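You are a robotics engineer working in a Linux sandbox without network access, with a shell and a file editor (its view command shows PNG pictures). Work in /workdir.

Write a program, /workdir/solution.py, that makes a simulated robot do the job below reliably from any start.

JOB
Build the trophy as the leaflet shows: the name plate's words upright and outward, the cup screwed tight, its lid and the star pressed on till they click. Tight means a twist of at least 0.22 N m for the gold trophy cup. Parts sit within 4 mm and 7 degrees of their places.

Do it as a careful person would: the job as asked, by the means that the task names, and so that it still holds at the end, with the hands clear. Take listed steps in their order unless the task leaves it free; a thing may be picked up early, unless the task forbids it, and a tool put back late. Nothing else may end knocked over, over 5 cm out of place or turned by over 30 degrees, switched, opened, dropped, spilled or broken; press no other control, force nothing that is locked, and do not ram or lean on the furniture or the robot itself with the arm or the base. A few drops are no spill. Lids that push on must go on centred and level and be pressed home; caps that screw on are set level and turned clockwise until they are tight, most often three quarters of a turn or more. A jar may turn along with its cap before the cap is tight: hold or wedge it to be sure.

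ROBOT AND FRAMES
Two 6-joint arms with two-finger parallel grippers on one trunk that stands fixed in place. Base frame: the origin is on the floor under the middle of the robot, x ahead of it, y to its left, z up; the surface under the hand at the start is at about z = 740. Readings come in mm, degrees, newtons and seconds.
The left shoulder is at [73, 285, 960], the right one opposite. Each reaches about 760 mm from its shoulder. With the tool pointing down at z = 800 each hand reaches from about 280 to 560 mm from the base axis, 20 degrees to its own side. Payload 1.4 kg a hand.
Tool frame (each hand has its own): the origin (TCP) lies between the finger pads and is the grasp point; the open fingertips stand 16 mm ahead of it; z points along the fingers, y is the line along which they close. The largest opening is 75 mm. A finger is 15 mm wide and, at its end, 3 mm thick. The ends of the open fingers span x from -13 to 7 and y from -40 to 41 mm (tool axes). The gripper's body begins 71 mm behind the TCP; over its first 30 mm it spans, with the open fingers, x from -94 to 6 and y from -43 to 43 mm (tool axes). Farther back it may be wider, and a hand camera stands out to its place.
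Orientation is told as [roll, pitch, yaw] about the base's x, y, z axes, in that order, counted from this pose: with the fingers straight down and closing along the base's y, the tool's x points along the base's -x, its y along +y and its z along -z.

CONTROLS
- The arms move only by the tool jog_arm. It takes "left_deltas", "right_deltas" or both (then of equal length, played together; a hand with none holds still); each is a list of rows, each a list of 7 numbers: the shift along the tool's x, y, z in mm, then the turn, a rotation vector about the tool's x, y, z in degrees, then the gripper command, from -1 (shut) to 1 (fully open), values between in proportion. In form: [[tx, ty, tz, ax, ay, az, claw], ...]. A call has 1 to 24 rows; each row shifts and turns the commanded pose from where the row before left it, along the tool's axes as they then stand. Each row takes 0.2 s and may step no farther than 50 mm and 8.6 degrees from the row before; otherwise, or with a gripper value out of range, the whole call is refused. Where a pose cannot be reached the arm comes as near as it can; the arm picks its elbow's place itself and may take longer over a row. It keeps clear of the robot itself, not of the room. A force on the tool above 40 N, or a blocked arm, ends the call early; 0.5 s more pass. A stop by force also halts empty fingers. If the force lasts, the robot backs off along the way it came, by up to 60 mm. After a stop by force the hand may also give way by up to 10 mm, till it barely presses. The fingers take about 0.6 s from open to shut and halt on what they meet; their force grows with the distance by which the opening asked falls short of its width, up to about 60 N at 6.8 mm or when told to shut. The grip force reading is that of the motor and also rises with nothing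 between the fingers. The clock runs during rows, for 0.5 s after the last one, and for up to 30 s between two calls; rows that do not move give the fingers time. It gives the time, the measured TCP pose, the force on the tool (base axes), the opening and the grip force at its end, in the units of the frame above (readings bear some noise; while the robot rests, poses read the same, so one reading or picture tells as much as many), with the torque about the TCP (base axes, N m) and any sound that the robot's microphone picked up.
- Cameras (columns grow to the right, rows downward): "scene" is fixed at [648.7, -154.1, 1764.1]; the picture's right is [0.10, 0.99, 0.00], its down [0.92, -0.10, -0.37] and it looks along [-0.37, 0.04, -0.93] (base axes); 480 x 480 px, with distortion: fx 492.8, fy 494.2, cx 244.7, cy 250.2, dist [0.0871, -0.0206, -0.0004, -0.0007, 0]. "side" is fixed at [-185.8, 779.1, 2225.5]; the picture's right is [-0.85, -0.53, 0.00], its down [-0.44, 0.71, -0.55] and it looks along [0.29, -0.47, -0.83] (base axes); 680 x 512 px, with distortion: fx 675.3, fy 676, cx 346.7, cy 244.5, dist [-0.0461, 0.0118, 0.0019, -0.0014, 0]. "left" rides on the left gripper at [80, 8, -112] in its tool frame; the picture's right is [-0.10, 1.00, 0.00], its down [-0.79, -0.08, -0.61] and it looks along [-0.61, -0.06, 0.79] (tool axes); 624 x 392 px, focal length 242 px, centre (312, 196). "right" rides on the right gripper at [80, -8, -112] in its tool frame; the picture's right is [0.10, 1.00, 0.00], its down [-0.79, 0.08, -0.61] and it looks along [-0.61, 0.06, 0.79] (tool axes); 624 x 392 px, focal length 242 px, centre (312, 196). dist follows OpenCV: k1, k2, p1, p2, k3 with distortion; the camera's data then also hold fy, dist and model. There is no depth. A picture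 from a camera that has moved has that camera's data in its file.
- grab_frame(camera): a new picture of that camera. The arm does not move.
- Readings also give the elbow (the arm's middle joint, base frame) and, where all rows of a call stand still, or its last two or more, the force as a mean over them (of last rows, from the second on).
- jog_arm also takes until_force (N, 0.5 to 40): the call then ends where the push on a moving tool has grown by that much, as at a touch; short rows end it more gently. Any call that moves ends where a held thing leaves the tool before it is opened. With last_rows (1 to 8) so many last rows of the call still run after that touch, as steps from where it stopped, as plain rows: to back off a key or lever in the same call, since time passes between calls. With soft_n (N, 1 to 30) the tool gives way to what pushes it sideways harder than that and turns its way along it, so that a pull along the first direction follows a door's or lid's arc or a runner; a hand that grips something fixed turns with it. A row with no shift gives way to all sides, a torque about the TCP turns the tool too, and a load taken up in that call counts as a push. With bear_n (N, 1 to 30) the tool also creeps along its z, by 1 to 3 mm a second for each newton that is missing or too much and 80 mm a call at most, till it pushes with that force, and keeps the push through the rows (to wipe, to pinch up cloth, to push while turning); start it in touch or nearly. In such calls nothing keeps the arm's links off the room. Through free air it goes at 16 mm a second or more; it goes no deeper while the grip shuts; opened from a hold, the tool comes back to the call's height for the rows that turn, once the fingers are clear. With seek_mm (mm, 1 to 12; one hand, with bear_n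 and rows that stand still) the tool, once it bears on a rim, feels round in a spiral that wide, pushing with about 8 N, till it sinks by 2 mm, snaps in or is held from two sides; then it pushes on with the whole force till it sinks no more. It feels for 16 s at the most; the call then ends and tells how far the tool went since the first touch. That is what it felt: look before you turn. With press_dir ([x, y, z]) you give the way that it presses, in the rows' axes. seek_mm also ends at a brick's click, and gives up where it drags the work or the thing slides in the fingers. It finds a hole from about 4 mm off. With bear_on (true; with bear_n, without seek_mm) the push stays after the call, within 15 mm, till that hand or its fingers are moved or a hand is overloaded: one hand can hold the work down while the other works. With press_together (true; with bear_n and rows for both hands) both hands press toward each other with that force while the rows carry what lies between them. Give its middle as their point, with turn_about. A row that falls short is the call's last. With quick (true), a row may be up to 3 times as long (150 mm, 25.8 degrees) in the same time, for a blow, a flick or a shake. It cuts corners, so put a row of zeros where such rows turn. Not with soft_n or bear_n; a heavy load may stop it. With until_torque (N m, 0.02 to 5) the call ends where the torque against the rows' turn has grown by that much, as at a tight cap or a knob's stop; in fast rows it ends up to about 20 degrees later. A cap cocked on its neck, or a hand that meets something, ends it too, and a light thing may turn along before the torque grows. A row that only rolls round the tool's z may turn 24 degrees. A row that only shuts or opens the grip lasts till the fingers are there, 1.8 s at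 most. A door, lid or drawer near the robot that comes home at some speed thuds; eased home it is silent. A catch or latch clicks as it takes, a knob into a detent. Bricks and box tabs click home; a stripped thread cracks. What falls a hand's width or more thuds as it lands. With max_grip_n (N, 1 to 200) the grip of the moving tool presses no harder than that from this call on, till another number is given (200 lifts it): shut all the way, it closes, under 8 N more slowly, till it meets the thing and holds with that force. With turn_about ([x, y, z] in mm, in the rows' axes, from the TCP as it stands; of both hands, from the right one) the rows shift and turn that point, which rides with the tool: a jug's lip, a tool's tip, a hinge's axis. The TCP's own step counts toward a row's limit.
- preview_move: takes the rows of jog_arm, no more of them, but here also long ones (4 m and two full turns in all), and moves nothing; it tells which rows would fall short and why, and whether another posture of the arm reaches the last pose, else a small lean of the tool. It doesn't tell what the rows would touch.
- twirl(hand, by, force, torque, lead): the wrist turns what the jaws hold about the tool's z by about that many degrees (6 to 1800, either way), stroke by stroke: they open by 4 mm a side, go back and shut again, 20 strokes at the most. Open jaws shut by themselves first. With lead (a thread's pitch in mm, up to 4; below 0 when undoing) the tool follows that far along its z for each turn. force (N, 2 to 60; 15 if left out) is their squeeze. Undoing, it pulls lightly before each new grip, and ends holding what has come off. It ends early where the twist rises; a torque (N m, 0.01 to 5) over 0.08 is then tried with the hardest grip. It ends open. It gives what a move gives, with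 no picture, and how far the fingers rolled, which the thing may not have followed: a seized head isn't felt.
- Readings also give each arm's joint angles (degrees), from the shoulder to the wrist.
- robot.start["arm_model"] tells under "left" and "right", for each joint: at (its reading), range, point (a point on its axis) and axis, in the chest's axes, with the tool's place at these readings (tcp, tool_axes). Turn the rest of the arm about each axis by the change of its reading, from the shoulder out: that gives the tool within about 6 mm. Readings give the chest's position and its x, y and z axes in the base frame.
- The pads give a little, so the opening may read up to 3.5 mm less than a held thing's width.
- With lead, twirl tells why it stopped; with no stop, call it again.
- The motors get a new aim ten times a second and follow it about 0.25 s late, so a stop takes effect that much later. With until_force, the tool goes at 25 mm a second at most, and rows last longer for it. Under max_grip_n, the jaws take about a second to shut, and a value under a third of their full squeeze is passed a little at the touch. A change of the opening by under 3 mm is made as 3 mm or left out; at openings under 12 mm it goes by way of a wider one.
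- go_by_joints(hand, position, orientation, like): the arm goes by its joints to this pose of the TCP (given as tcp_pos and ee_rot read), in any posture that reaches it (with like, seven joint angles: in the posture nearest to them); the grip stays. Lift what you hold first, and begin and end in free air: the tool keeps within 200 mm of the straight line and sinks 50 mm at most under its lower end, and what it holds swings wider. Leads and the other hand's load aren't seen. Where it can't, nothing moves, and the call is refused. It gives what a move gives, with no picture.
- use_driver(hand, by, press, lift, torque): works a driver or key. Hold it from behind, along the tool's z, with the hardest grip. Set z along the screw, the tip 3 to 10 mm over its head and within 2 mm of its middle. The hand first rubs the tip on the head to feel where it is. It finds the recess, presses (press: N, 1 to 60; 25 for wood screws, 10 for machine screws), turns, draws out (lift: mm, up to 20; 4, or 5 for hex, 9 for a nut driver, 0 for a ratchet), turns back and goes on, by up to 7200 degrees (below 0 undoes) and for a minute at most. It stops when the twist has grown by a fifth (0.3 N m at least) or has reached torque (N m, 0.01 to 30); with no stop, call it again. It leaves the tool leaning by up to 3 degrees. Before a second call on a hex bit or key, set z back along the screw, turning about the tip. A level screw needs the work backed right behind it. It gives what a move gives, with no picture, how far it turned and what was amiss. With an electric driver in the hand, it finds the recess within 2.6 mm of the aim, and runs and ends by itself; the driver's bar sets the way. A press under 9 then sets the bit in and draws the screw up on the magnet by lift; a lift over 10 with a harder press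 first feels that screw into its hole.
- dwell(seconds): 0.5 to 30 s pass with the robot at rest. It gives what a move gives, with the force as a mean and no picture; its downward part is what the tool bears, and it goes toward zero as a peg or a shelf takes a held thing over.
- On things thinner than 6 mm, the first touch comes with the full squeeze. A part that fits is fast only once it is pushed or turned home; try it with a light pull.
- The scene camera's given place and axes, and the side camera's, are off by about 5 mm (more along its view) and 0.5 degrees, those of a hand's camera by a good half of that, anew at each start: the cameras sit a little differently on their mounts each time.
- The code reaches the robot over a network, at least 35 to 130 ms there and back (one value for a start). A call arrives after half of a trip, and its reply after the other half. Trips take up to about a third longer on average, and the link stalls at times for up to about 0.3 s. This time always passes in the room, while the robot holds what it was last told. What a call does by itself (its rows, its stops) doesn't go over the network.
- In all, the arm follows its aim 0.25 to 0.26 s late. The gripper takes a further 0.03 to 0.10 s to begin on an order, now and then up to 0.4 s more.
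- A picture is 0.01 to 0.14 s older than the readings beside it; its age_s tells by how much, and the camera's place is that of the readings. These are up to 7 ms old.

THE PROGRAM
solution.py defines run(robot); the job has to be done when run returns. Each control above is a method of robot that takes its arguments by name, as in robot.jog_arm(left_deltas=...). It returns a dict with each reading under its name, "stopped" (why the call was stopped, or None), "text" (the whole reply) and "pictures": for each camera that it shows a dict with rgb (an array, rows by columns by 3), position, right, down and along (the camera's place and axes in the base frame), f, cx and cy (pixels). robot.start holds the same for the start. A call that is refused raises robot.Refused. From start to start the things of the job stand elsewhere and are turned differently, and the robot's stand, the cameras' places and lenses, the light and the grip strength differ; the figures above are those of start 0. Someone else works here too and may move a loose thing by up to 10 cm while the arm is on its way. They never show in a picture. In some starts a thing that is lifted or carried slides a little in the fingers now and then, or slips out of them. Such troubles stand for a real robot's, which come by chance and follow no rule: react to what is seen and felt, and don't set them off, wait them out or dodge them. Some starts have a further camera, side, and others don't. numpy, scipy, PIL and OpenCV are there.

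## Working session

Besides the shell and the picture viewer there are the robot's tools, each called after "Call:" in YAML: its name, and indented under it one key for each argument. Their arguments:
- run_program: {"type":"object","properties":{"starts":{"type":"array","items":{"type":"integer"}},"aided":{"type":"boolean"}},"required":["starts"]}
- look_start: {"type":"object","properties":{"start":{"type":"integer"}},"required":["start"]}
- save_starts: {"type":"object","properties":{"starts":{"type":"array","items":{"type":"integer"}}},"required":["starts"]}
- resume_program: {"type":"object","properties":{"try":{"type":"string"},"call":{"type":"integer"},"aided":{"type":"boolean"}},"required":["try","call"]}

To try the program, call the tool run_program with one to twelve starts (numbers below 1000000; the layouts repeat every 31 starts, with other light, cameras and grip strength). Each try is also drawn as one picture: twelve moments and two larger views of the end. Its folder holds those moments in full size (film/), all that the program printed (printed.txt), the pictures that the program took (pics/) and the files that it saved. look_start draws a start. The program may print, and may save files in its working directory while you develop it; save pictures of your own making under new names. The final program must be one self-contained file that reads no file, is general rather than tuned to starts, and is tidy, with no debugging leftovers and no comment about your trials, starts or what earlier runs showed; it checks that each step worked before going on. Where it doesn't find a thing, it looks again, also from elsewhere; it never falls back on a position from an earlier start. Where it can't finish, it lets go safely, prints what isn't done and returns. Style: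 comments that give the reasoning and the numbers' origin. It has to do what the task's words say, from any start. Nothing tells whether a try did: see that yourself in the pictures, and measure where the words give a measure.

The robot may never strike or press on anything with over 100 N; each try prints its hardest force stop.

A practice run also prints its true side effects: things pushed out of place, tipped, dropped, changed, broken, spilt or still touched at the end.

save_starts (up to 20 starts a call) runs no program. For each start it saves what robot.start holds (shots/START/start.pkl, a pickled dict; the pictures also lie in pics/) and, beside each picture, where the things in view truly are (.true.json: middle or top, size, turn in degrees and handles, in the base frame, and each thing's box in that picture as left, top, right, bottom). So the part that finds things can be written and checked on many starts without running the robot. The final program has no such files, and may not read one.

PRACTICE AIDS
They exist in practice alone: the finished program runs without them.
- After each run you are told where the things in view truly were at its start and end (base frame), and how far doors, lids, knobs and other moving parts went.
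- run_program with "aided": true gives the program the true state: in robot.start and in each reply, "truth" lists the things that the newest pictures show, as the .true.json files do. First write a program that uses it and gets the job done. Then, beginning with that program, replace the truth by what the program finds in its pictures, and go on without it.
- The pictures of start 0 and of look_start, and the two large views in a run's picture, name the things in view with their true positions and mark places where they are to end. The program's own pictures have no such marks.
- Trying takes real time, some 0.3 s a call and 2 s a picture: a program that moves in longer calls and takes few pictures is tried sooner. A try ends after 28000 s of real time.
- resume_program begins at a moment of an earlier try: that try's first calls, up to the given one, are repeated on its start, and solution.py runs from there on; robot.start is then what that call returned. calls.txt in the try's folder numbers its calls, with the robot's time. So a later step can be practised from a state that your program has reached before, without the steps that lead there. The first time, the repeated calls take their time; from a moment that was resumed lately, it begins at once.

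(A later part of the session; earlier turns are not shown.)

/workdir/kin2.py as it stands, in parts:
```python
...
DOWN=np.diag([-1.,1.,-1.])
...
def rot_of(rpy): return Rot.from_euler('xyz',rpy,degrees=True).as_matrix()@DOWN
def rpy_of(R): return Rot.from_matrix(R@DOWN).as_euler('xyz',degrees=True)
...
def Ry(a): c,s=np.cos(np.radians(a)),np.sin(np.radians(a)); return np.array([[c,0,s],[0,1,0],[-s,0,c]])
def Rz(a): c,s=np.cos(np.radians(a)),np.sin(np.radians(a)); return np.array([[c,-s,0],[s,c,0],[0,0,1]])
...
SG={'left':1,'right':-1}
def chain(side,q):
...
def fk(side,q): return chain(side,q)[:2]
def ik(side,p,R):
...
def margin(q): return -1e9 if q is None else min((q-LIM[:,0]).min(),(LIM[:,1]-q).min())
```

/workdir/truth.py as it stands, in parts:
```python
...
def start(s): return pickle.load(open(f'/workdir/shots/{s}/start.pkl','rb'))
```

```bash
cd /workdir
cat > dev2.py <<'EOF'
import os, pickle, time
np.set_printoptions(precision=1,suppress=True,linewidth=170)
LOG=[]
CAL={'left':(np.array([0.45,0.45,0.74,-4.45,1.16,-0.93]),np.array([-15.7,-0.25,11.0])),'right':(np.array([-0.71,0.53,-1.93,7.19,-0.27,-1.69]),np.array([21.9,1.3,-10.1]))}
def rv(R): return Rot.from_matrix(R).as_rotvec(degrees=True)
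BAND=np.array([.33,.72,.6,.66,.48,.42]); STIFF=np.array([1.4,1.4,1.4,.175,.175,.175])
class H:
    def __init__(s,robot,h,W):
        s.robot=robot; s.h=h; s.W=W; s.claw=1 if W['r'][h+'_opening']>70 else -1; s.d,s.b=CAL[h]; s.bias=np.zeros(6); s.F=np.zeros(3); s.sync()
    @property
    def r(s): return s.W['r']
    def sync(s):
        p,R=s.read(); s.W['r']=s.robot.go_by_joints(hand=s.h,position=list(map(float,p)),orientation=list(map(float,rpy_of(R)))); s.cmd=ik(s.h,p,R); s.trim=np.zeros(6)
    def read(s): return np.array(s.r[s.h+'_tcp_pos']),rot_of(s.r[s.h+'_ee_rot'])
    def q(s): return ik(s.h,*s.read())
    def pose(s): p,R=fk(s.h,s.q()+s.d); return p+s.b,R
    def force(s): return np.array(s.r.get(s.h+'_mean force',s.r[s.h+'_contact_force']))
    def qfor(s,p,R):
        q=ik(s.h,np.array(p,float)-s.b,R); return None if q is None else q-s.d
    def give(s,q,F):
        p,R,P,A=chain(s.h,q+s.d); return np.cross(A,(p-P)/1000)@F/STIFF
    def send(s,cs,still=0,**kw):
        rows=[]
        for c in cs:
            a,b=fk(s.h,s.cmd),fk(s.h,c); n=int(max(np.linalg.norm(a[0]-b[0])/45,np.linalg.norm(rv(a[1].T@b[1]))/8))+1
            P=[fk(s.h,q) for q in np.linspace(s.cmd,c,n+1)]; s.cmd=c
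            rows+=[[*a[1].T@(b[0]-a[0]),*rv(a[1].T@b[1]),s.claw] for a,b in zip(P[:-1],P[1:])]
        rows+=[[0,0,0,0,0,0,s.claw]]*still
        for i in range(0,len(rows),24):
            s.W['r']=s.robot.jog_arm(**{s.h+'_deltas':[list(map(float,a)) for a in rows[i:i+24]]},**kw)
            for l in s.r['text'].split('\n'):
                if not l.startswith(('left','right','chest','clock','stopped','stops')): print('   TEXT',l)
            if s.r['stopped']: print('   STOP',s.r['stopped'],s.r[s.h+'_contact_force']); s.sync(); return False
        return True
    def follow(s,qs,free=True,still=1,**kw):
        q0=at=s.q(); cs=[]; held=s.cmd-s.trim; way=np.zeros(6)
        for q in qs:
            go=abs(q-at)>.12; way=np.where(go,np.sign(q-at),way); at=np.where(go,q,at); s.trim=s.give(q,s.F)
            held=np.where(go,q+s.bias+BAND*way,held); cs.append(held+s.trim)
        if s.send(cs,still,**kw) and free:
            e=(at-s.q())*(way!=0)*(abs(s.q()-q0)>.2); s.bias+=e-.75*np.clip(e,-.25,.25)
    def joints(s,p,R,step=35):
        q1=s.qfor(p,R); assert margin(q1)>0,(p,q1); q0=s.q(); a,b=fk(s.h,q0),fk(s.h,q1)
        n=int(1.5*max(np.linalg.norm(a[0]-b[0])/step,np.linalg.norm(rv(a[1].T@b[1]))/(step/5)))+2
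        s.follow([q0+(q1-q0)*(1-np.cos(np.pi*k/n))/2 for k in range(1,n+1)])
    def line(s,p,R=None,step=20,fix=0,tol=1,**kw):
        p0,R0=s.pose(); p=np.array(p,float); R=R0 if R is None else R; w=rv(R@R0.T)
        n=int(max(np.linalg.norm(p-p0)/step,np.linalg.norm(w)/5))+1
        s.follow([s.qfor(p0+(p-p0)*u,Rot.from_rotvec(w*u,degrees=True).as_matrix()@R0) for u in np.linspace(0,1,n+1)[1:]],**kw)
        for k in range(fix):
            if np.linalg.norm(s.pose()[0]-p)>tol: s.line(p,R)
    def grip(s,c,**kw):
        s.claw=c; s.send([],2,**kw); print('   opening',s.r[s.h+'_opening'],s.r[s.h+'_gripper_force'])
    def pic(s,tag,cam=None):
        cam=cam or s.h; g=s.robot.grab_frame(camera=cam); LOG.append(dict(tag=tag,hand=cam,r=s.r,g=g)); return g
def tool(side,p,tilt,roll=0):
    az=np.degrees(np.arctan2(p[1]-300*SG[side],p[0]-60))
    return Rz(az)@Ry(-tilt)@Rz(roll)@DOWN
def save(robot): pickle.dump(dict(start=robot.start,log=LOG),open('log.pkl','wb'))
TT={}
def tr(A,n,cam=None):
    g=A.pic(n,cam); T={t['name']:t for t in g['truth']}; TT.update(T); return T.get(n)
def rodxy():
    b=TT['trophy base']; return np.array(b['centre'][:2])+(Rz(b['yaw'])@[0,2.5,0])[:2]
def pick(A,n,z,tilt,roll=0):
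    c=np.array(TT[n]['centre'],float); c[2]=z; Rr=tool(A.h,c,tilt,roll)
    A.claw=1; A.joints([c[0],c[1],970] if tilt>15 else [c[0]-20,c[1],970],tool(A.h,c,max(tilt,30),roll)); A.line(c+[0,0,50],Rr,fix=1); A.line(c+[0,0,8],Rr,fix=1); A.line(c,Rr,step=3,fix=1); A.grip(-1)
    A.line(c+[0,0,60],Rr); A.line([c[0]-20,c[1],970],tool(A.h,c,max(tilt,30),roll))
def thread(A,n,tilt,top,depth,xy=None,deep=4):
    xy=rodxy() if xy is None else xy
    Rr=tool(A.h,xy,tilt); A.joints(np.r_[xy,top+75],Rr); offs=[]
    for k in range(3):
        t=tr(A,n); offs.append(A.pose()[0]-t['centre']+[0,0,t['size'][2]/2]); A.line(np.r_[xy,top+[20,8,8][k]]+offs[-1],Rr)
    off=np.mean(offs[1:],0); G=np.r_[xy,top]+off; print(n,offs,t['tilt'])
    for k,d in enumerate([(0,0),(0,0),(1.2,0),(-1.2,0),(0,1.2),(0,-1.2),(0,0),(2,2),(-2,2),(2,-2),(-2,-2)]):
        g=G+[*d,0]; A.line(g+[0,0,7],Rr,fix=2); e0=A.pose()[0]-g
        A.line(g-[0,0,deep],Rr,step=2.5,free=False); e=A.pose()[0]-g; t=tr(A,n)
        print('  tap',d,e0,e,A.force(),t['centre'],t['tilt'])
        if e[2]<-deep/2-.3:
            A.line(g-[0,0,depth],Rr,step=8,free=False); t=tr(A,n); print('  in',A.pose()[0]-g,A.force(),t['centre'],t['tilt']); return True
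EOF
cat > ex10.py <<'EOF'
def run(robot):
    W={'r':robot.start}; L=H(robot,'left',W); R=H(robot,'right',W)
    TT.update({t['name']:t for t in robot.start['truth']})
    try:
        L.joints([280,330,1020],tool('left',[280,330],20))
        for n,z,tilt,depth in [('white marble drum',757,15,55),('gold column dish',755,10,50),('blue column',797,10,112),('silver column top',759,10,40),('gold cup stem',768,20,33)]:
            pick(R,n,z,tilt)
            if not thread(R,n,tilt,909,depth): break
            R.grip(1); R.line(np.r_[R.pose()[0][:2],970]); print(tr(R,n),TT['trophy base']['centre'])
    finally: save(robot)
EOF
cat kin2.py dev2.py ex10.py > solution.py
```

```text
(no output)
```

Call:
run_program:
  starts: [0]
  aided: true

```text
start 0: the program ran to its end; ended at 175 s after 145 calls; force stops 0; side effects: none; picture: runs/014_start0/film.png
truly, at the start (base frame, mm): trophy base middle [336.0, -165.0, 824.0], turned -98.0 degrees; silver name plate middle [467.0, 98.0, 763.0], turned -94.0 degrees; white marble drum middle [492.0, -93.0, 749.0], turned -76.0 degrees; gold column dish middle [357.0, -427.0, 746.0], turned -138.0 degrees; blue column middle [388.0, -14.0, 775.0], turned -54.0 degrees; silver column top middle [494.0, -198.0, 748.0], turned 39.0 degrees; gold cup stem middle [370.0, 119.0, 754.0], turned 31.0 degrees; gold trophy cup middle [231.0, -478.0, 769.0], turned -164.0 degrees; gold cup lid middle [263.0, -345.0, 755.0], turned -144.0 degrees; red star middle [226.0, 285.0, 746.0], turned -9.0 degrees; parts stand middle [466.0, 73.0, 747.0], turned -94.0 degrees; leaflet middle [663.0, -20.0, 873.0], turned -90.0 degrees
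truly, at the end (base frame, mm): trophy base middle [255.0, -192.0, 824.0], turned -97.0 degrees; silver name plate middle [467.0, 98.0, 763.0], turned -94.0 degrees; white marble drum middle [335.0, -166.0, 749.0], turned -75.0 degrees; gold column dish middle [258.0, -192.0, 776.0], turned -85.0 degrees; blue column middle [258.0, -192.0, 809.0], turned -69.0 degrees; silver column top middle [258.0, -192.0, 846.0], turned 54.0 degrees; gold cup stem middle [259.0, -192.0, 868.0], turned 5.0 degrees; gold trophy cup middle [231.0, -478.0, 769.0], turned -164.0 degrees; gold cup lid middle [263.0, -345.0, 755.0], turned -144.0 degrees; red star middle [226.0, 285.0, 746.0], turned -9.0 degrees; parts stand middle [466.0, 73.0, 747.0], turned -94.0 degrees
 marble drum [array([-3. , -5.4, 19.2]), array([-1.5, -5.4, 19.8]), array([-1.9, -3.3, 18.8])] 1
  tap (0, 0) [-0.8  0.6  7.1] [-0.9 -1.7 -4.8] [-0.3 -0.3 -0.4] [337.0, -167.0, 913.0] 0
  in [ -2.2   0.5 -54.6] [ 0.7 -0.5 -0.5] [336.0, -167.0, 864.0] 1
   TEXT heard: thud
   opening 74.9 0.1
{'name': 'white marble drum', 'centre': [335.0, -166.0, 749.0], 'size': [56.0, 56.0, 18.0], 'yaw': -75.0, 'tilt': 0, 'foot_top_z': [740.0, 758.0]} [255.0, -192.0, 824.0]
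   opening 52.6 59.9
gold column dish [array([-5.2, -4.9, 21. ]), array([-3.6, -4.9, 20.2]), array([-3.9, -5.6, 20.8])] 1
  tap (0, 0) [-0.1 -0.2  4.7] [ 0.9  0.5 -0.4] [1.5 0.4 0.6] [259.0, -193.0, 915.0] 2
  tap (0, 0) [-0.6  2.3  7.2] [ 1.3 -0.2 -3.9] [-0.1  0.5  0.5] [259.0, -193.0, 912.0] 1
  in [  0.9   1.6 -50.3] [0.8 0.6 1.4] [258.0, -192.0, 867.0] 3
   TEXT heard: thud
   opening 74.5 0.0
{'name': 'gold column dish', 'centre': [258.0, -192.0, 776.0], 'size': [54.0, 54.0, 12.0], 'yaw': -85.0, 'tilt': 0, 'foot_top_z': [770.0, 782.0]} [255.0, -192.0, 824.0]
   opening 38.8 59.3
blue column [array([-3. , -5.8, 57. ]), array([-3.3, -5.3, 57.5]), array([-2.8, -4.1, 57.8])] 1
  tap (0, 0) [-0.2 -0.2  7.2] [ 0.5  1.5 -5.2] [-0.2  0.6  0.6] [257.0, -191.0, 940.0] 1
  in [   0.3    0.7 -113.5] [-0.4 -0.9  0. ] [255.0, -194.0, 832.0] 1
   opening 74.9 0.0
{'name': 'blue column', 'centre': [258.0, -191.0, 809.0], 'size': [40.0, 40.0, 70.0], 'yaw': -69.0, 'tilt': 0, 'foot_top_z': [774.0, 844.0]} [255.0, -192.0, 824.0]
   opening 46.7 60.6
silver column top [array([-2.6, -2.9, 22.6]), array([-0.8, -3.8, 22.2]), array([-0.5, -2.9, 22. ])] 1
  tap (0, 0) [0.9 0.1 8.8] [ 0.2 -0.  -3.5] [ 0.3 -0.3 -0.5] [258.0, -193.0, 914.0] 0
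  in [  0.6   1.7 -39.3] [0.5 0.2 0.4] [258.0, -193.0, 879.0] 1
   opening 74.7 0.0
{'name': 'silver column top', 'centre': [258.0, -192.0, 846.0], 'size': [48.0, 48.0, 16.0], 'yaw': 54.0, 'tilt': 0, 'foot_top_z': [838.0, 854.0]} [255.0, -192.0, 824.0]
   opening 21.3 60.3
gold cup stem [array([-3.1, -5.3, 28.9]), array([-2. , -4.1, 28.9]), array([-2.1, -3.9, 28.2])] 1
  tap (0, 0) [-0.3 -1.2  3. ] [ 1.2  0.1 -0.3] [0.  0.1 1.4] [259.0, -193.0, 923.0] 1
  tap (0, 0) [-0.9  0.3  6. ] [ 0.1  0.  -4.5] [-0.3  0.6  0.9] [258.0, -193.0, 918.0] 1
  in [  0.6   0.5 -32.3] [-0.4  0.9  0.3] [258.0, -192.0, 891.0] 1
   opening 74.9 0.1
{'name': 'gold cup stem', 'centre': [259.0, -192.0, 868.0], 'size': [32.0, 32.0, 28.0], 'yaw': 5.0, 'tilt': 0, 'foot_top_z': [854.0, 882.0]} [255.0, -192.0, 824.0]
```

```bash
cd /workdir
python3 - <<'EOF'
s=open('/workdir/dev2.py').read()
s=s.replace("    xy=rodxy() if xy is None else xy\n    Rr=tool(A.h,xy,tilt); A.joints(np.r_[xy,top+75],Rr); offs=[]\n","    own=xy is None; xy=rodxy() if own else xy\n    Rr=tool(A.h,xy,tilt); A.joints(np.r_[xy,top+75],Rr); offs=[]\n    if own: tr(A,n); tr(A,n,'scene'); xy=rodxy(); Rr=tool(A.h,xy,tilt); A.joints(np.r_[xy,top+75],Rr)\n")
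open('/workdir/dev2.py','w').write(s)
EOF
cat > ex10.py <<'EOF'
def run(robot):
    W={'r':robot.start}; L=H(robot,'left',W); R=H(robot,'right',W)
    TT.update({t['name']:t for t in robot.start['truth']})
    try:
        L.joints([280,330,1020],tool('left',[280,330],20))
        for n,z,tilt,depth in [('white marble drum',757,15,82),('gold column dish',755,10,82),('blue column',797,10,112),('silver column top',759,10,50),('gold cup stem',768,20,33)]:
            pick(R,n,z,tilt)
            if not thread(R,n,tilt,909,depth): break
            R.grip(1); R.line(np.r_[R.pose()[0][:2],970]); print(tr(R,n),TT['trophy base']['centre'])
        n='gold trophy cup'; pick(R,n,792,0); thread(R,n,0,909,8)
    finally: save(robot)
EOF
cat kin2.py dev2.py ex10.py > solution.py
```

```text
(no output)
```

Call:
run_program:
  starts: [0]
  aided: true

```text
start 0: the program ran to its end; ended at 228 s after 201 calls; force stops 0; side effects: tr cup is still touched; picture: runs/015_start0/film.png
truly, at the start (base frame, mm): trophy base middle [336.0, -165.0, 824.0], turned -98.0 degrees; silver name plate middle [467.0, 98.0, 763.0], turned -94.0 degrees; white marble drum middle [492.0, -93.0, 749.0], turned -76.0 degrees; gold column dish middle [357.0, -427.0, 746.0], turned -138.0 degrees; blue column middle [388.0, -14.0, 775.0], turned -54.0 degrees; silver column top middle [494.0, -198.0, 748.0], turned 39.0 degrees; gold cup stem middle [370.0, 119.0, 754.0], turned 31.0 degrees; gold trophy cup middle [231.0, -478.0, 769.0], turned -164.0 degrees; gold cup lid middle [263.0, -345.0, 755.0], turned -144.0 degrees; red star middle [226.0, 285.0, 746.0], turned -9.0 degrees; parts stand middle [466.0, 73.0, 747.0], turned -94.0 degrees; leaflet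 middle [663.0, -20.0, 873.0], turned -90.0 degrees
truly, at the end (base frame, mm): trophy base middle [280.0, -91.0, 825.0], turned -99.0 degrees; silver name plate middle [467.0, 98.0, 763.0], turned -94.0 degrees; white marble drum middle [282.0, -92.0, 779.0], turned -60.0 degrees; gold column dish middle [282.0, -92.0, 794.0], turned -67.0 degrees; blue column middle [282.0, -91.0, 827.0], turned -50.0 degrees; silver column top middle [283.0, -91.0, 864.0], turned 68.0 degrees; gold cup stem middle [282.0, -91.0, 886.0], turned 21.0 degrees; gold trophy cup middle [282.0, -91.0, 933.0], turned -80.0 degrees; gold cup lid middle [263.0, -345.0, 755.0], turned -144.0 degrees; red star middle [226.0, 285.0, 746.0], turned -9.0 degrees; parts stand middle [466.0, 73.0, 747.0], turned -94.0 degrees; leaflet middle [663.0, -20.0, 873.0], turned -90.0 degrees
, -4.5, 21.8])] 1
  tap (0, 0) [-0.7 -0.4  6.8] [-0.9  0.4 -3.2] [0.2 0.9 0.6] [283.0, -93.0, 912.0] 1
  in [ -0.6   2.5 -79.9] [0.  1.  1.2] [282.0, -93.0, 837.0] 1
   opening 75.0 0.1
{'name': 'gold column dish', 'centre': [282.0, -92.0, 794.0], 'size': [54.0, 54.0, 12.0], 'yaw': -67.0, 'tilt': 0, 'foot_top_z': [788.0, 800.0]} [280.0, -91.0, 824.0]
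   opening 38.8 59.8
blue column [array([-1.2, -4.6, 57.2]), array([-0.3, -5.8, 57.5]), array([-0.1, -5.6, 57.7])] 1
  tap (0, 0) [0.6 0.5 7. ] [-0.   0.4 -4.1] [0.5 1.  0. ] [282.0, -92.0, 940.0] 0
  in [  -0.1    0.2 -110.8] [0.1 1.3 4.1] [281.0, -95.0, 835.0] 0
   opening 74.9 0.1
{'name': 'blue column', 'centre': [283.0, -92.0, 827.0], 'size': [40.0, 40.0, 70.0], 'yaw': -50.0, 'tilt': 0, 'foot_top_z': [792.0, 862.0]} [280.0, -91.0, 824.0]
   opening 46.7 59.9
silver column top [array([-0.1, -4.9, 23.7]), array([ 0.2, -4.7, 24.9]), array([-0. , -3.8, 25.1])] 1
  tap (0, 0) [-0.7  0.2  6.3] [ 1.5  1.4 -0.7] [0.9 1.  4.1] [284.0, -90.0, 917.0] 0
  tap (0, 0) [-0.4  0.3  7.2] [ 1.7 -0.3 -4.4] [1.  0.2 0.9] [283.0, -92.0, 914.0] 1
  in [ -0.3   2.5 -51.5] [0.9 0.7 0.3] [282.0, -92.0, 870.0] 1
   opening 74.7 0.0
{'name': 'silver column top', 'centre': [283.0, -92.0, 864.0], 'size': [48.0, 48.0, 16.0], 'yaw': 68.0, 'tilt': 0, 'foot_top_z': [856.0, 872.0]} [280.0, -91.0, 824.0]
   opening 21.3 59.5
gold cup stem [array([-0.5, -6.2, 25.4]), array([-0.2, -5.8, 26.3]), array([ 0.2, -5. , 25. ])] 0
  tap (0, 0) [ 0.  -0.5  6.9] [ 0.   0.4 -2.3] [-0.5 -0.5 -0.2] [283.0, -92.0, 921.0] 0
  tap (0, 0) [-1.7  1.1  7.3] [ 0.1  0.1 -4.3] [-0.3  1.  -0.4] [282.0, -92.0, 919.0] 0
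  in [  0.2   0.5 -32.9] [ 1.2 -0.4  0.2] [282.0, -92.0, 891.0] 0
   opening 74.9 0.1
{'name': 'gold cup stem', 'centre': [282.0, -92.0, 886.0], 'size': [32.0, 32.0, 28.0], 'yaw': 21.0, 'tilt': 0, 'foot_top_z': [872.0, 900.0]} [280.0, -91.0, 824.0]
   opening 53.6 59.7
gold trophy cup [array([-0. , -4.3, 57.9]), array([ 0.3, -5.3, 57.3]), array([ 0.8, -4.3, 56.9])] 1
  tap (0, 0) [-1.3 -0.6  6.6] [ 0.4 -1.3  0.1] [-0.5  0.7  2.7] [282.0, -93.0, 938.0] 1
  tap (0, 0) [0.5 0.6 7.4] [-0.7 -0.4  0.1] [0.9 2.1 3.8] [282.0, -93.0, 938.0] 1
  tap (1.2, 0) [ 0.1 -2.8  5.5] [-0.4 -0.3 -0.6] [1.4 1.5 6. ] [283.0, -94.0, 938.0] 1
  tap (-1.2, 0) [ 0.1 -0.8  7.6] [-0.8 -0.7  0. ] [1.  0.9 2.9] [281.0, -94.0, 938.0] 1
  tap (0, 1.2) [1.4 2.  5.9] [ 0.4 -0.2 -4.4] [ 1.1  0.4 -0.4] [282.0, -91.0, 933.0] 0
  in [-0.4  1.5 -4.7] [1.4 0.6 2.7] [282.0, -91.0, 933.0] 0
```

```bash
cd /workdir && tail -4 runs/015_start0/calls.txt | cut -c1-200; grep -c thud runs/015_start0/printed.txt; grep -E "  in |thud" runs/015_start0/printed.txt; cat > ex11.py <<'EOF'
def show(r): print('   ',[l for l in r['text'].split('\n') if not l.startswith(('left','chest','clock','right_elbow','right_joint'))])
def run(robot):
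    W={'r':robot.grab_frame(camera='scene')}; TT.update({t['name']:t for t in W['r']['truth']}); W['r']=robot.dwell(seconds=.5)
    L=H(robot,'left',W); R=H(robot,'right',W); n='gold trophy cup'
    try:
        for k in range(3):
            W['r']=r=robot.twirl(hand='right',by=360,force=20,torque=.3,lead=2); show(r)
            print(tr(R,n),TT['trophy base']['centre'],TT['trophy base']['yaw'])
    finally: save(robot)
EOF
cat kin2.py dev2.py ex11.py > solution.py
```

```text
198 226.9 s jog_arm
199 226.9 s grab_frame
200 227.9 s jog_arm
201 227.9 s grab_frame
0
  in [  1.3   2.1 -80. ] [-0.5  0.9 -0.4] [283.0, -92.0, 840.0] 1
  in [ -0.6   2.5 -79.9] [0.  1.  1.2] [282.0, -93.0, 837.0] 1
  in [  -0.1    0.2 -110.8] [0.1 1.3 4.1] [281.0, -95.0, 835.0] 0
  in [ -0.3   2.5 -51.5] [0.9 0.7 0.3] [282.0, -92.0, 870.0] 1
  in [  0.2   0.5 -32.9] [ 1.2 -0.4  0.2] [282.0, -92.0, 891.0] 0
  in [-0.4  1.5 -4.7] [1.4 0.6 2.7] [282.0, -91.0, 933.0] 0
```

Call:
resume_program:
  try: "015_start0"
  call: 201
  aided: true

```text
start 0: the program ran to its end; ended at 317 s after 10 calls; force stops 0; side effects: tr cup is still touched; picture: runs/016_start0/film.png
truly, at the start (base frame, mm): trophy base middle [336.0, -165.0, 824.0], turned -98.0 degrees; silver name plate middle [467.0, 98.0, 763.0], turned -94.0 degrees; white marble drum middle [492.0, -93.0, 749.0], turned -76.0 degrees; gold column dish middle [357.0, -427.0, 746.0], turned -138.0 degrees; blue column middle [388.0, -14.0, 775.0], turned -54.0 degrees; silver column top middle [494.0, -198.0, 748.0], turned 39.0 degrees; gold cup stem middle [370.0, 119.0, 754.0], turned 31.0 degrees; gold trophy cup middle [231.0, -478.0, 769.0], turned -164.0 degrees; gold cup lid middle [263.0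, -345.0, 755.0], turned -144.0 degrees; red star middle [226.0, 285.0, 746.0], turned -9.0 degrees; parts stand middle [466.0, 73.0, 747.0], turned -94.0 degrees; leaflet middle [663.0, -20.0, 873.0], turned -90.0 degrees
truly, at the end (base frame, mm): trophy base middle [265.0, -96.0, 824.0], turned -114.0 degrees; silver name plate middle [467.0, 98.0, 763.0], turned -94.0 degrees; white marble drum middle [267.0, -97.0, 779.0], turned -75.0 degrees; gold column dish middle [267.0, -97.0, 794.0], turned -83.0 degrees; blue column middle [267.0, -97.0, 827.0], turned -65.0 degrees; silver column top middle [267.0, -96.0, 864.0], turned 51.0 degrees; gold cup stem middle [267.0, -97.0, 886.0], turned 3.0 degrees; gold trophy cup middle [267.0, -97.0, 932.0], turned -178.0 degrees; gold cup lid middle [263.0, -345.0, 755.0], turned -144.0 degrees; red star middle [226.0, 285.0, 746.0], turned -9.0 degrees; parts stand middle [466.0, 73.0, 747.0], turned -94.0 degrees; leaflet middle [663.0, -20.0, 873.0], turned -90.0 degrees
    ['right_tcp_pos: [267.8, -68.3, 965.1]', 'right_ee_rot: [-0.7, -5.0, 45.0]', 'right_contact_force: [-0.2, -0.3, -0.2]', 'right_mean force: [-0.39, -1.2, -0.6]', 'right_torque: [-0.05, 0.01, 0.04]', 'right_opening: 74.9', 'right_gripper_force: 0.1', 'fingers rolled: 360.0', 'strokes: 4']
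{'name': 'gold trophy cup', 'centre': [276.0, -93.0, 932.0], 'size': [55.0, 55.0, 58.0], 'yaw': -77.0, 'tilt': 0, 'foot_top_z': [903.0, 961.0]} [274.0, -93.0, 824.0] -106.0
    ['right_tcp_pos: [263.8, -61.3, 983.4]', 'right_ee_rot: [-6.9, -0.9, 126.0]', 'right_contact_force: [-0.7, 1.1, 1.5]', 'right_mean force: [0.17, -0.04, 1.04]', 'right_torque: [0.02, 0.01, 0.04]', 'right_opening: 0.0', 'right_gripper_force: 46.4', 'fingers rolled: 100.0', 'strokes: 2', 'stopped: the grip shut on nothing']
{'name': 'gold trophy cup', 'centre': [267.0, -97.0, 932.0], 'size': [55.0, 55.0, 58.0], 'yaw': -178.0, 'tilt': 0, 'foot_top_z': [903.0, 961.0]} [265.0, -96.0, 824.0] -114.0
    ['right_tcp_pos: [263.7, -61.3, 983.4]', 'right_ee_rot: [-6.9, -0.9, 126.0]', 'right_contact_force: [0.8, 0.9, 1.3]', 'right_mean force: [0.02, 0.08, 1.26]', 'right_torque: [0.04, 0.01, 0.04]', 'right_opening: 0.0', 'right_gripper_force: 46.0', 'fingers rolled: 0.0', 'strokes: 0', 'stopped: the jaws are shut, and hold nothing']
{'name': 'gold trophy cup', 'centre': [267.0, -97.0, 932.0], 'size': [55.0, 55.0, 58.0], 'yaw': -178.0, 'tilt': 0, 'foot_top_z': [903.0, 961.0]} [265.0, -96.0, 824.0] -114.0
```

```bash
cd /workdir && cat > ex11.py <<'EOF'
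def run(robot):
    W={'r':robot.grab_frame(camera='scene')}; TT.update({t['name']:t for t in W['r']['truth']}); W['r']=robot.dwell(seconds=.5)
    L=H(robot,'left',W); R=H(robot,'right',W); n='gold trophy cup'
    try:
        p,R0=R.pose(); print(p,rpy_of(R0)); a=0
        def turn(a0,a1,step=8,**kw):
            k=int(abs(a1-a0)/step)+1
            R.follow([R.qfor(p,tool('right',p,0,u)) for u in np.linspace(a0,a1,k+1)[1:]],**kw)
        tight=False
        for k in range(9):
            R.F=np.array([0,0,-3.])
            while a>-90:
                turn(a,a-30,free=False,still=2); a-=30; T=R.r['right_torque'][2]
                print('   a',a,'lag6 %.2f'%(R.cmd-R.q())[5],'T',T,R.force(),R.pose()[0]-p)
                if abs(T)>.3: tight=True; break
            R.F=np.zeros(3)
            t=tr(R,n); print(k,t['centre'],t['yaw'],t['tilt'],TT['trophy base']['centre'],TT['trophy base']['yaw'])
            if tight: break
            R.grip(1); turn(a,90); a=90; R.line(p,tool('right',p,0,a)); R.grip(-1)
        R.grip(1); R.line(p+[0,0,40])
    finally: save(robot)
EOF
cat kin2.py dev2.py ex11.py > solution.py
```

```text
(no output)
```

Call:
resume_program:
  try: "015_start0"
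  call: 201
  aided: true

```text
start 0: the program ran to its end; ended at 414 s after 111 calls; force stops 0; side effects: none; picture: runs/017_start0/film.png
truly, at the start (base frame, mm): trophy base middle [336.0, -165.0, 824.0], turned -98.0 degrees; silver name plate middle [467.0, 98.0, 763.0], turned -94.0 degrees; white marble drum middle [492.0, -93.0, 749.0], turned -76.0 degrees; gold column dish middle [357.0, -427.0, 746.0], turned -138.0 degrees; blue column middle [388.0, -14.0, 775.0], turned -54.0 degrees; silver column top middle [494.0, -198.0, 748.0], turned 39.0 degrees; gold cup stem middle [370.0, 119.0, 754.0], turned 31.0 degrees; gold trophy cup middle [231.0, -478.0, 769.0], turned -164.0 degrees; gold cup lid middle [263.0, -345.0, 755.0], turned -144.0 degrees; red star middle [226.0, 285.0, 746.0], turned -9.0 degrees; parts stand middle [466.0, 73.0, 747.0], turned -94.0 degrees; leaflet middle [663.0, -20.0, 873.0], turned -90.0 degrees
truly, at the end (base frame, mm): trophy base middle [279.0, -95.0, 824.0], turned -135.0 degrees; silver name plate middle [467.0, 98.0, 763.0], turned -94.0 degrees; white marble drum middle [281.0, -97.0, 779.0], turned -96.0 degrees; gold column dish middle [281.0, -97.0, 794.0], turned -103.0 degrees; blue column middle [280.0, -97.0, 827.0], turned -87.0 degrees; silver column top middle [281.0, -97.0, 864.0], turned 30.0 degrees; gold cup stem middle [281.0, -97.0, 886.0], turned -20.0 degrees; gold trophy cup middle [281.0, -97.0, 929.0], turned -170.0 degrees; gold cup lid middle [263.0, -345.0, 755.0], turned -144.0 degrees; red star middle [226.0, 285.0, 746.0], turned -9.0 degrees; parts stand middle [466.0, 73.0, 747.0], turned -94.0 degrees; leaflet middle [663.0, -20.0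, 873.0], turned -90.0 degrees
6 0.46 T 0.04 [3.3 2.  4.2] [ 3.9 -3.1 -0.7]
   a -90 lag6 0.10 T 0.03 [2.6 1.3 3.7] [ 1.3 -4.2 -0.9]
3 [279.0, -96.0, 932.0] 8.0 1 [278.0, -95.0, 825.0] -104.0
   opening 75.0 0.0
   opening 53.4 59.7
   a 60 lag6 0.87 T 0.05 [ 0.4 -0.6  1.3] [ 1.6 -1.   0.2]
   a 30 lag6 0.72 T 0.05 [ 0.4 -0.7  1.4] [ 1.3 -1.2  0.5]
   a 0 lag6 1.06 T 0.06 [-0.5 -2.2  1.6] [ 2.4 -1.4 -0.1]
   a -30 lag6 0.64 T 0.07 [ 2.5 -0.6  4.3] [ 0.5 -3.1  0.3]
   a -60 lag6 0.98 T 0.01 [ 2.1 -0.4  3.5] [-0.3 -4.1  0.4]
   a -90 lag6 0.96 T 0.04 [ 1.5 -1.6  3.3] [-1.6 -5.4  0. ]
4 [276.0, -97.0, 931.0] -171.0 0 [274.0, -97.0, 825.0] -108.0
   opening 75.0 0.0
   opening 53.4 59.6
   a 60 lag6 -0.13 T 0.01 [-2.2 -1.   0.5] [-2.3 -0.1 -0.7]
   a 30 lag6 0.42 T 0.04 [-0.9 -0.1  2.5] [-1.7 -0.9 -1. ]
   a 0 lag6 0.43 T 0.05 [-0.6 -0.5  2.5] [-1.2 -1.6 -1.3]
   a -30 lag6 0.28 T 0.04 [2.3 1.6 3. ] [-1.5 -1.9 -0.7]
   a -60 lag6 0.47 T 0.06 [1.9 1.  2.4] [-2.  -2.6 -1.1]
   a -90 lag6 0.91 T 0.06 [-0.1 -0.1  3. ] [-2.1 -3.3 -1.5]
5 [275.0, -94.0, 930.0] 10.0 0 [273.0, -93.0, 825.0] -113.0
   opening 75.0 0.1
   opening 53.4 60.0
   a 60 lag6 -0.03 T 0.05 [-1.6 -2.1  0.2] [-2.2 -2.8 -1.5]
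   a 30 lag6 0.07 T 0.05 [-2.9 -1.5  0.2] [-3.4 -2.8 -1.3]
   a 0 lag6 -0.10 T 0.08 [-2.8 -1.5  0.3] [-5.1 -2.2 -1.3]
   a -30 lag6 0.16 T 0.11 [-1.2  0.9  2.8] [-6.1 -1.5 -1.2]
   a -60 lag6 0.52 T 0.02 [-1.5  0.8  0.2] [-5.9 -0.1 -1.6]
   a -90 lag6 0.47 T 0.04 [-0.5  1.   2.1] [-5.3  1.2 -1.7]
6 [275.0, -93.0, 930.0] -169.0 0 [273.0, -92.0, 825.0] -114.0
   opening 75.0 0.1
   opening 53.4 60.1
   a 60 lag6 -0.06 T 0.01 [-2.5 -2.  -0. ] [-2.1 -2.6 -1. ]
   a 30 lag6 -0.55 T -0.01 [-2.3 -1.8  0.2] [-5.  -1.1 -1.2]
   a 0 lag6 -0.16 T 0.03 [-3.4 -0.6  1.8] [-5.4 -0.8 -1.1]
   a -30 lag6 -0.01 T 0.06 [0.3 2.2 2. ] [-4.4  1.2 -0.8]
   a -60 lag6 -0.28 T 0.08 [0.5 2.1 3.4] [-3.5  2.9 -1. ]
   a -90 lag6 0.00 T 0.02 [0.6 2.7 1.9] [-2.1  3.2 -1.1]
7 [279.0, -91.0, 930.0] 11.0 1 [278.0, -88.0, 825.0] -127.0
   opening 75.0 0.1
   opening 53.4 60.1
   a 60 lag6 0.43 T 0.06 [ 0.8 -1.   2.8] [ 1.4  0.3 -0.1]
   a 30 lag6 0.44 T -0.03 [ 0.7 -0.9  1.6] [ 0.9 -0.  -0.1]
   a 0 lag6 0.49 T 0.03 [-1.  -2.4  2.1] [ 0.9  0.1 -0.6]
   a -30 lag6 0.65 T 0.06 [1.8 1.6 3.3] [-0.2  0.3 -0.3]
   a -60 lag6 0.23 T 0.08 [1.6 2.9 4.7] [-0.6  0.8 -0.4]
   a -90 lag6 -0.00 T 0.06 [3.2 0.7 4.7] [-0.9 -2.  -0.7]
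8 [280.0, -97.0, 929.0] -169.0 0 [279.0, -95.0, 825.0] -135.0
   opening 75.0 0.0
   opening 53.2 60.0
   opening 75.0 0.1
```

```bash
cd /workdir && grep -v opening runs/017_start0/printed.txt | cut -c1-140
```

```text
[282.5 -93.9 961.2] [ 0.2 -0.1 43.3]
   a -30 lag6 0.97 T 0.06 [ 1.  -0.3  3.6] [ 0.5 -0.5 -0.5]
   a -60 lag6 0.40 T 0.07 [1.7 2.5 4.4] [ 0.1  0.3 -0.9]
   a -90 lag6 0.07 T 0.01 [2.4 1.9 4. ] [ 0.7  0.5 -0.7]
0 [282.0, -94.0, 933.0] -170.0 1 [280.0, -93.0, 825.0] -100.0
   a 60 lag6 1.30 T 0.03 [1.  0.3 3. ] [3.  1.1 0.7]
   a 30 lag6 1.23 T 0.02 [ 0.5 -0.2  3.1] [4.  0.6 0.5]
   a 0 lag6 1.08 T 0.04 [ 1.2 -0.4  2.9] [4.8 0.4 0.2]
   a -30 lag6 0.94 T 0.06 [2.8 0.1 2.8] [ 5.7 -0.7  0.4]
   a -60 lag6 0.54 T 0.05 [3.5 1.8 5.5] [ 4.8 -3.   0.5]
   a -90 lag6 0.65 T 0.05 [2.3 1.4 3.4] [ 2.3 -4.4  0.8]
1 [281.0, -96.0, 933.0] 10.0 1 [279.0, -94.0, 825.0] -101.0
   a 60 lag6 0.94 T 0.02 [ 0.3 -0.5  3.2] [2.  0.6 0.5]
   a 30 lag6 0.80 T 0.06 [ 0.4 -0.2  2.4] [2.3 0.6 0.5]
   a 0 lag6 1.00 T 0.07 [1.3 0.1 3.8] [ 3.5 -0.   0.3]
   a -30 lag6 0.97 T 0.06 [2.5 0.4 3.6] [ 4.8 -0.9  0.3]
   a -60 lag6 0.42 T 0.07 [3.1 2.4 4.9] [ 4.2 -2.7  0.2]
   a -90 lag6 0.08 T 0.01 [2.6 1.6 5.2] [ 2.3 -3.6  0.6]
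2 [280.0, -95.0, 932.0] -171.0 1 [279.0, -94.0, 825.0] -101.0
   a 60 lag6 1.20 T 0.05 [0.8 0.3 2.9] [ 2.8 -0.1 -0.7]
   a 30 lag6 0.88 T 0.02 [ 0.1 -0.9  1.7] [ 2.6  0.1 -0.6]
   a 0 lag6 0.79 T 0.04 [1.1 0.3 3.2] [ 3.6 -0.5 -0.9]
   a -30 lag6 0.70 T 0.07 [2.4 0.1 2.4] [ 4.7 -1.6 -0.6]
   a -60 lag6 0.46 T 0.04 [3.3 2.  4.2] [ 3.9 -3.1 -0.7]
   a -90 lag6 0.10 T 0.03 [2.6 1.3 3.7] [ 1.3 -4.2 -0.9]
3 [279.0, -96.0, 932.0] 8.0 1 [278.0, -95.0, 825.0] -104.0
   a 60 lag6 0.87 T 0.05 [ 0.4 -0.6  1.3] [ 1.6 -1.   0.2]
   a 30 lag6 0.72 T 0.05 [ 0.4 -0.7  1.4] [ 1.3 -1.2  0.5]
   a 0 lag6 1.06 T 0.06 [-0.5 -2.2  1.6] [ 2.4 -1.4 -0.1]
   a -30 lag6 0.64 T 0.07 [ 2.5 -0.6  4.3] [ 0.5 -3.1  0.3]
   a -60 lag6 0.98 T 0.01 [ 2.1 -0.4  3.5] [-0.3 -4.1  0.4]
   a -90 lag6 0.96 T 0.04 [ 1.5 -1.6  3.3] [-1.6 -5.4  0. ]
4 [276.0, -97.0, 931.0] -171.0 0 [274.0, -97.0, 825.0] -108.0
   a 60 lag6 -0.13 T 0.01 [-2.2 -1.   0.5] [-2.3 -0.1 -0.7]
   a 30 lag6 0.42 T 0.04 [-0.9 -0.1  2.5] [-1.7 -0.9 -1. ]
   a 0 lag6 0.43 T 0.05 [-0.6 -0.5  2.5] [-1.2 -1.6 -1.3]
   a -30 lag6 0.28 T 0.04 [2.3 1.6 3. ] [-1.5 -1.9 -0.7]
   a -60 lag6 0.47 T 0.06 [1.9 1.  2.4] [-2.  -2.6 -1.1]
   a -90 lag6 0.91 T 0.06 [-0.1 -0.1  3. ] [-2.1 -3.3 -1.5]
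5 [275.0, -94.0, 930.0] 10.0 0 [273.0, -93.0, 825.0] -113.0
   a 60 lag6 -0.03 T 0.05 [-1.6 -2.1  0.2] [-2.2 -2.8 -1.5]
   a 30 lag6 0.07 T 0.05 [-2.9 -1.5  0.2] [-3.4 -2.8 -1.3]
   a 0 lag6 -0.10 T 0.08 [-2.8 -1.5  0.3] [-5.1 -2.2 -1.3]
   a -30 lag6 0.16 T 0.11 [-1.2  0.9  2.8] [-6.1 -1.5 -1.2]
   a -60 lag6 0.52 T 0.02 [-1.5  0.8  0.2] [-5.9 -0.1 -1.6]
   a -90 lag6 0.47 T 0.04 [-0.5  1.   2.1] [-5.3  1.2 -1.7]
6 [275.0, -93.0, 930.0] -169.0 0 [273.0, -92.0, 825.0] -114.0
   a 60 lag6 -0.06 T 0.01 [-2.5 -2.  -0. ] [-2.1 -2.6 -1. ]
   a 30 lag6 -0.55 T -0.01 [-2.3 -1.8  0.2] [-5.  -1.1 -1.2]
   a 0 lag6 -0.16 T 0.03 [-3.4 -0.6  1.8] [-5.4 -0.8 -1.1]
   a -30 lag6 -0.01 T 0.06 [0.3 2.2 2. ] [-4.4  1.2 -0.8]
   a -60 lag6 -0.28 T 0.08 [0.5 2.1 3.4] [-3.5  2.9 -1. ]
   a -90 lag6 0.00 T 0.02 [0.6 2.7 1.9] [-2.1  3.2 -1.1]
7 [279.0, -91.0, 930.0] 11.0 1 [278.0, -88.0, 825.0] -127.0
   a 60 lag6 0.43 T 0.06 [ 0.8 -1.   2.8] [ 1.4  0.3 -0.1]
   a 30 lag6 0.44 T -0.03 [ 0.7 -0.9  1.6] [ 0.9 -0.  -0.1]
   a 0 lag6 0.49 T 0.03 [-1.  -2.4  2.1] [ 0.9  0.1 -0.6]
   a -30 lag6 0.65 T 0.06 [1.8 1.6 3.3] [-0.2  0.3 -0.3]
   a -60 lag6 0.23 T 0.08 [1.6 2.9 4.7] [-0.6  0.8 -0.4]
   a -90 lag6 -0.00 T 0.06 [3.2 0.7 4.7] [-0.9 -2.  -0.7]
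8 [280.0, -97.0, 929.0] -169.0 0 [279.0, -95.0, 825.0] -135.0
```

```bash
cd /workdir && tail -3 runs/017_start0/calls.txt | cut -c1-200; cat > ex11.py <<'EOF'
def run(robot):
    W={'r':robot.grab_frame(camera='scene')}; TT.update({t['name']:t for t in W['r']['truth']}); W['r']=robot.dwell(seconds=.5)
    L=H(robot,'left',W); R=H(robot,'right',W); n='gold trophy cup'
    try:
        tr(R,n); p=np.r_[rodxy()+[0.5,-3],957]
        def turn(a0,a1,step=8,**kw):
            k=int(abs(a1-a0)/step)+1
            R.follow([R.qfor(p,tool('right',p,0,u)) for u in np.linspace(a0,a1,k+1)[1:]],**kw)
        for k,F in enumerate([3,3,10,20]):
            a=45; R.joints(p+[0,0,35],tool('right',p,0,a)); R.line(p,tool('right',p,0,a),fix=1); R.grip(-1); p=R.pose()[0]
            R.F=np.array([0,0,-F])
            while a>-45:
                turn(a,a-10,step=3,free=False,still=2); a-=10; T=R.r['right_torque'][2]; t=tr(R,n)
                print('   a',a,'lag6 %.2f'%(R.cmd-R.q())[5],'T',T,R.force(),R.pose()[0]-p,t['centre'][2],t['yaw'],TT['trophy base']['yaw'])
            R.F=np.zeros(3); turn(a,a+3,free=False)
            R.grip(1); R.line(p+[0,0,35])
    finally: save(robot)
EOF
cat kin2.py dev2.py ex11.py > solution.py
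```

```text
310 411.7 s jog_arm
311 412.9 s jog_arm
312 414.0 s jog_arm
```

Call:
resume_program:
  try: "017_start0"
  call: 312
  aided: true

```text
start 0: the program ran to its end; ended at 526 s after 104 calls; force stops 0; side effects: none; picture: runs/018_start0/film.png
truly, at the start (base frame, mm): trophy base middle [336.0, -165.0, 824.0], turned -98.0 degrees; silver name plate middle [467.0, 98.0, 763.0], turned -94.0 degrees; white marble drum middle [492.0, -93.0, 749.0], turned -76.0 degrees; gold column dish middle [357.0, -427.0, 746.0], turned -138.0 degrees; blue column middle [388.0, -14.0, 775.0], turned -54.0 degrees; silver column top middle [494.0, -198.0, 748.0], turned 39.0 degrees; gold cup stem middle [370.0, 119.0, 754.0], turned 31.0 degrees; gold trophy cup middle [231.0, -478.0, 769.0], turned -164.0 degrees; gold cup lid middle [263.0, -345.0, 755.0], turned -144.0 degrees; red star middle [226.0, 285.0, 746.0], turned -9.0 degrees; parts stand middle [466.0, 73.0, 747.0], turned -94.0 degrees; leaflet middle [663.0, -20.0, 873.0], turned -90.0 degrees
truly, at the end (base frame, mm): trophy base middle [276.0, -104.0, 824.0], turned 36.0 degrees; silver name plate middle [467.0, 98.0, 763.0], turned -94.0 degrees; white marble drum middle [274.0, -102.0, 779.0], turned 74.0 degrees; gold column dish middle [274.0, -102.0, 794.0], turned 62.0 degrees; blue column middle [274.0, -102.0, 827.0], turned 71.0 degrees; silver column top middle [274.0, -102.0, 863.0], turned 179.0 degrees; gold cup stem middle [274.0, -102.0, 885.0], turned 117.0 degrees; gold trophy cup middle [274.0, -102.0, 928.0], turned -146.0 degrees; gold cup lid middle [263.0, -345.0, 755.0], turned -144.0 degrees; red star middle [226.0, 285.0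, 746.0], turned -9.0 degrees; parts stand middle [466.0, 73.0, 747.0], turned -94.0 degrees; leaflet middle [663.0, -20.0, 873.0], turned -90.0 degrees
 -15 lag6 1.57 T 0.14 [2.7 1.9 4.1] [ 0.8 -0.9 -1.1] 929.0 131.0 -153.0
   a -25 lag6 1.68 T 0.16 [2.5 1.  4.5] [ 0.2 -0.8 -1.1] 929.0 121.0 -155.0
   a -35 lag6 1.43 T 0.07 [ 0.2 -0.5  2.1] [ 2.3 -2.  -1.2] 929.0 111.0 -161.0
   a -45 lag6 1.67 T 0.15 [-0.5  0.1  2.1] [-0.5 -1.8 -1.5] 929.0 101.0 -166.0
   opening 75.0 0.1
   opening 53.8 60.5
   a 35 lag6 1.16 T 0.14 [-1.  -1.2  0.2] [-0.1 -1.9 -1.5] 929.0 94.0 -172.0
   a 25 lag6 1.89 T 0.19 [-0.3 -1.6  2. ] [ 0.4 -1.3 -1.5] 929.0 84.0 -174.0
   a 15 lag6 1.61 T 0.2 [-1.3 -1.6  2.2] [-0.3 -0.5 -1.6] 929.0 74.0 -178.0
   a 5 lag6 1.87 T 0.22 [-0.8 -0.2  0.1] [ 0.3 -0.1 -0.9] 928.0 64.0 176.0
   a -5 lag6 2.26 T 0.2 [ 0.5 -0.6  0.1] [ 0.9 -0.5 -0.6] 928.0 54.0 175.0
   a -15 lag6 1.25 T 0.14 [1.1 0.7 1.9] [-0.5 -0.5 -0.8] 928.0 43.0 166.0
   a -25 lag6 1.98 T 0.17 [1.9 0.4 3.6] [ 1.1 -0.8 -1.2] 928.0 34.0 161.0
   a -35 lag6 1.62 T 0.21 [1.1 0.8 2.8] [-0.3  0.4 -1.1] 928.0 23.0 153.0
   a -45 lag6 1.71 T 0.17 [-0.3 -0.4  2. ] [ 0.6 -1.  -1.3] 928.0 13.0 145.0
   opening 74.7 0.1
   opening 53.8 59.4
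   a 35 lag6 2.18 T 0.21 [ 0.2 -0.9  9.8] [-0.2 -0.3 -2. ] 928.0 6.0 144.0
   a 25 lag6 2.59 T 0.32 [-0.3 -0.9  9.6] [-0.4 -0.6 -2.2] 928.0 -4.0 144.0
   a 15 lag6 2.58 T 0.29 [-1.5 -1.5  6.8] [-0.6 -0.9 -2.2] 928.0 -14.0 143.0
   a 5 lag6 2.56 T 0.33 [-1.5 -2.3  6.4] [-0.4 -1.5 -2.1] 928.0 -24.0 141.0
   a -5 lag6 2.46 T 0.3 [-1.1 -0.9  5.3] [ 0.1 -0.7 -1.7] 928.0 -34.0 134.0
   a -15 lag6 2.93 T 0.34 [1.2 1.1 9.6] [ 0.4 -0.3 -1.7] 928.0 -43.0 127.0
   a -25 lag6 2.62 T 0.25 [1.3 1.3 9.8] [ 0.5 -0.8 -1.9] 928.0 -54.0 120.0
   a -35 lag6 2.27 T 0.26 [1.6 0.2 8.2] [-0.5 -1.2 -1.9] 928.0 -64.0 111.0
   a -45 lag6 2.64 T 0.31 [0.5 0.  8. ] [-0.3 -2.2 -2.2] 928.0 -74.0 103.0
   opening 74.9 0.1
   opening 54.0 59.6
   a 35 lag6 4.23 T 0.6 [-1.2 -0.2 16.5] [ 0.8 -0.2 -2.3] 928.0 -79.0 103.0
   a 25 lag6 4.31 T 0.61 [-1.1 -0.9 15.8] [ 0.4 -1.9 -3.7] 928.0 -84.0 98.0
   a 15 lag6 4.01 T 0.55 [-1.7 -1.5 15.4] [ 0.8 -1.  -5. ] 928.0 -87.0 95.0
   a 5 lag6 3.85 T 0.57 [-0.7 -0.6 11. ] [-0.7 -2.4 -4.5] 928.0 -96.0 86.0
   a -5 lag6 3.74 T 0.55 [-1.  -0.5 10.8] [-1.4 -2.1 -4.5] 928.0 -106.0 76.0
   a -15 lag6 4.37 T 0.62 [ 0.2  1.2 15.6] [-1.7 -3.9 -5. ] 928.0 -115.0 67.0
   a -25 lag6 4.54 T 0.69 [ 1.4  1.  15.9] [-4.7 -4.7 -5.1] 928.0 -125.0 57.0
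   a -35 lag6 4.04 T 0.59 [-0.1  1.6 15.4] [-2.4 -4.  -5.2] 928.0 -135.0 47.0
   a -45 lag6 4.33 T 0.56 [-0.4  0.9 14.6] [-2.7 -3.3 -5.2] 928.0 -144.0 38.0
   opening 75.0 0.1
```

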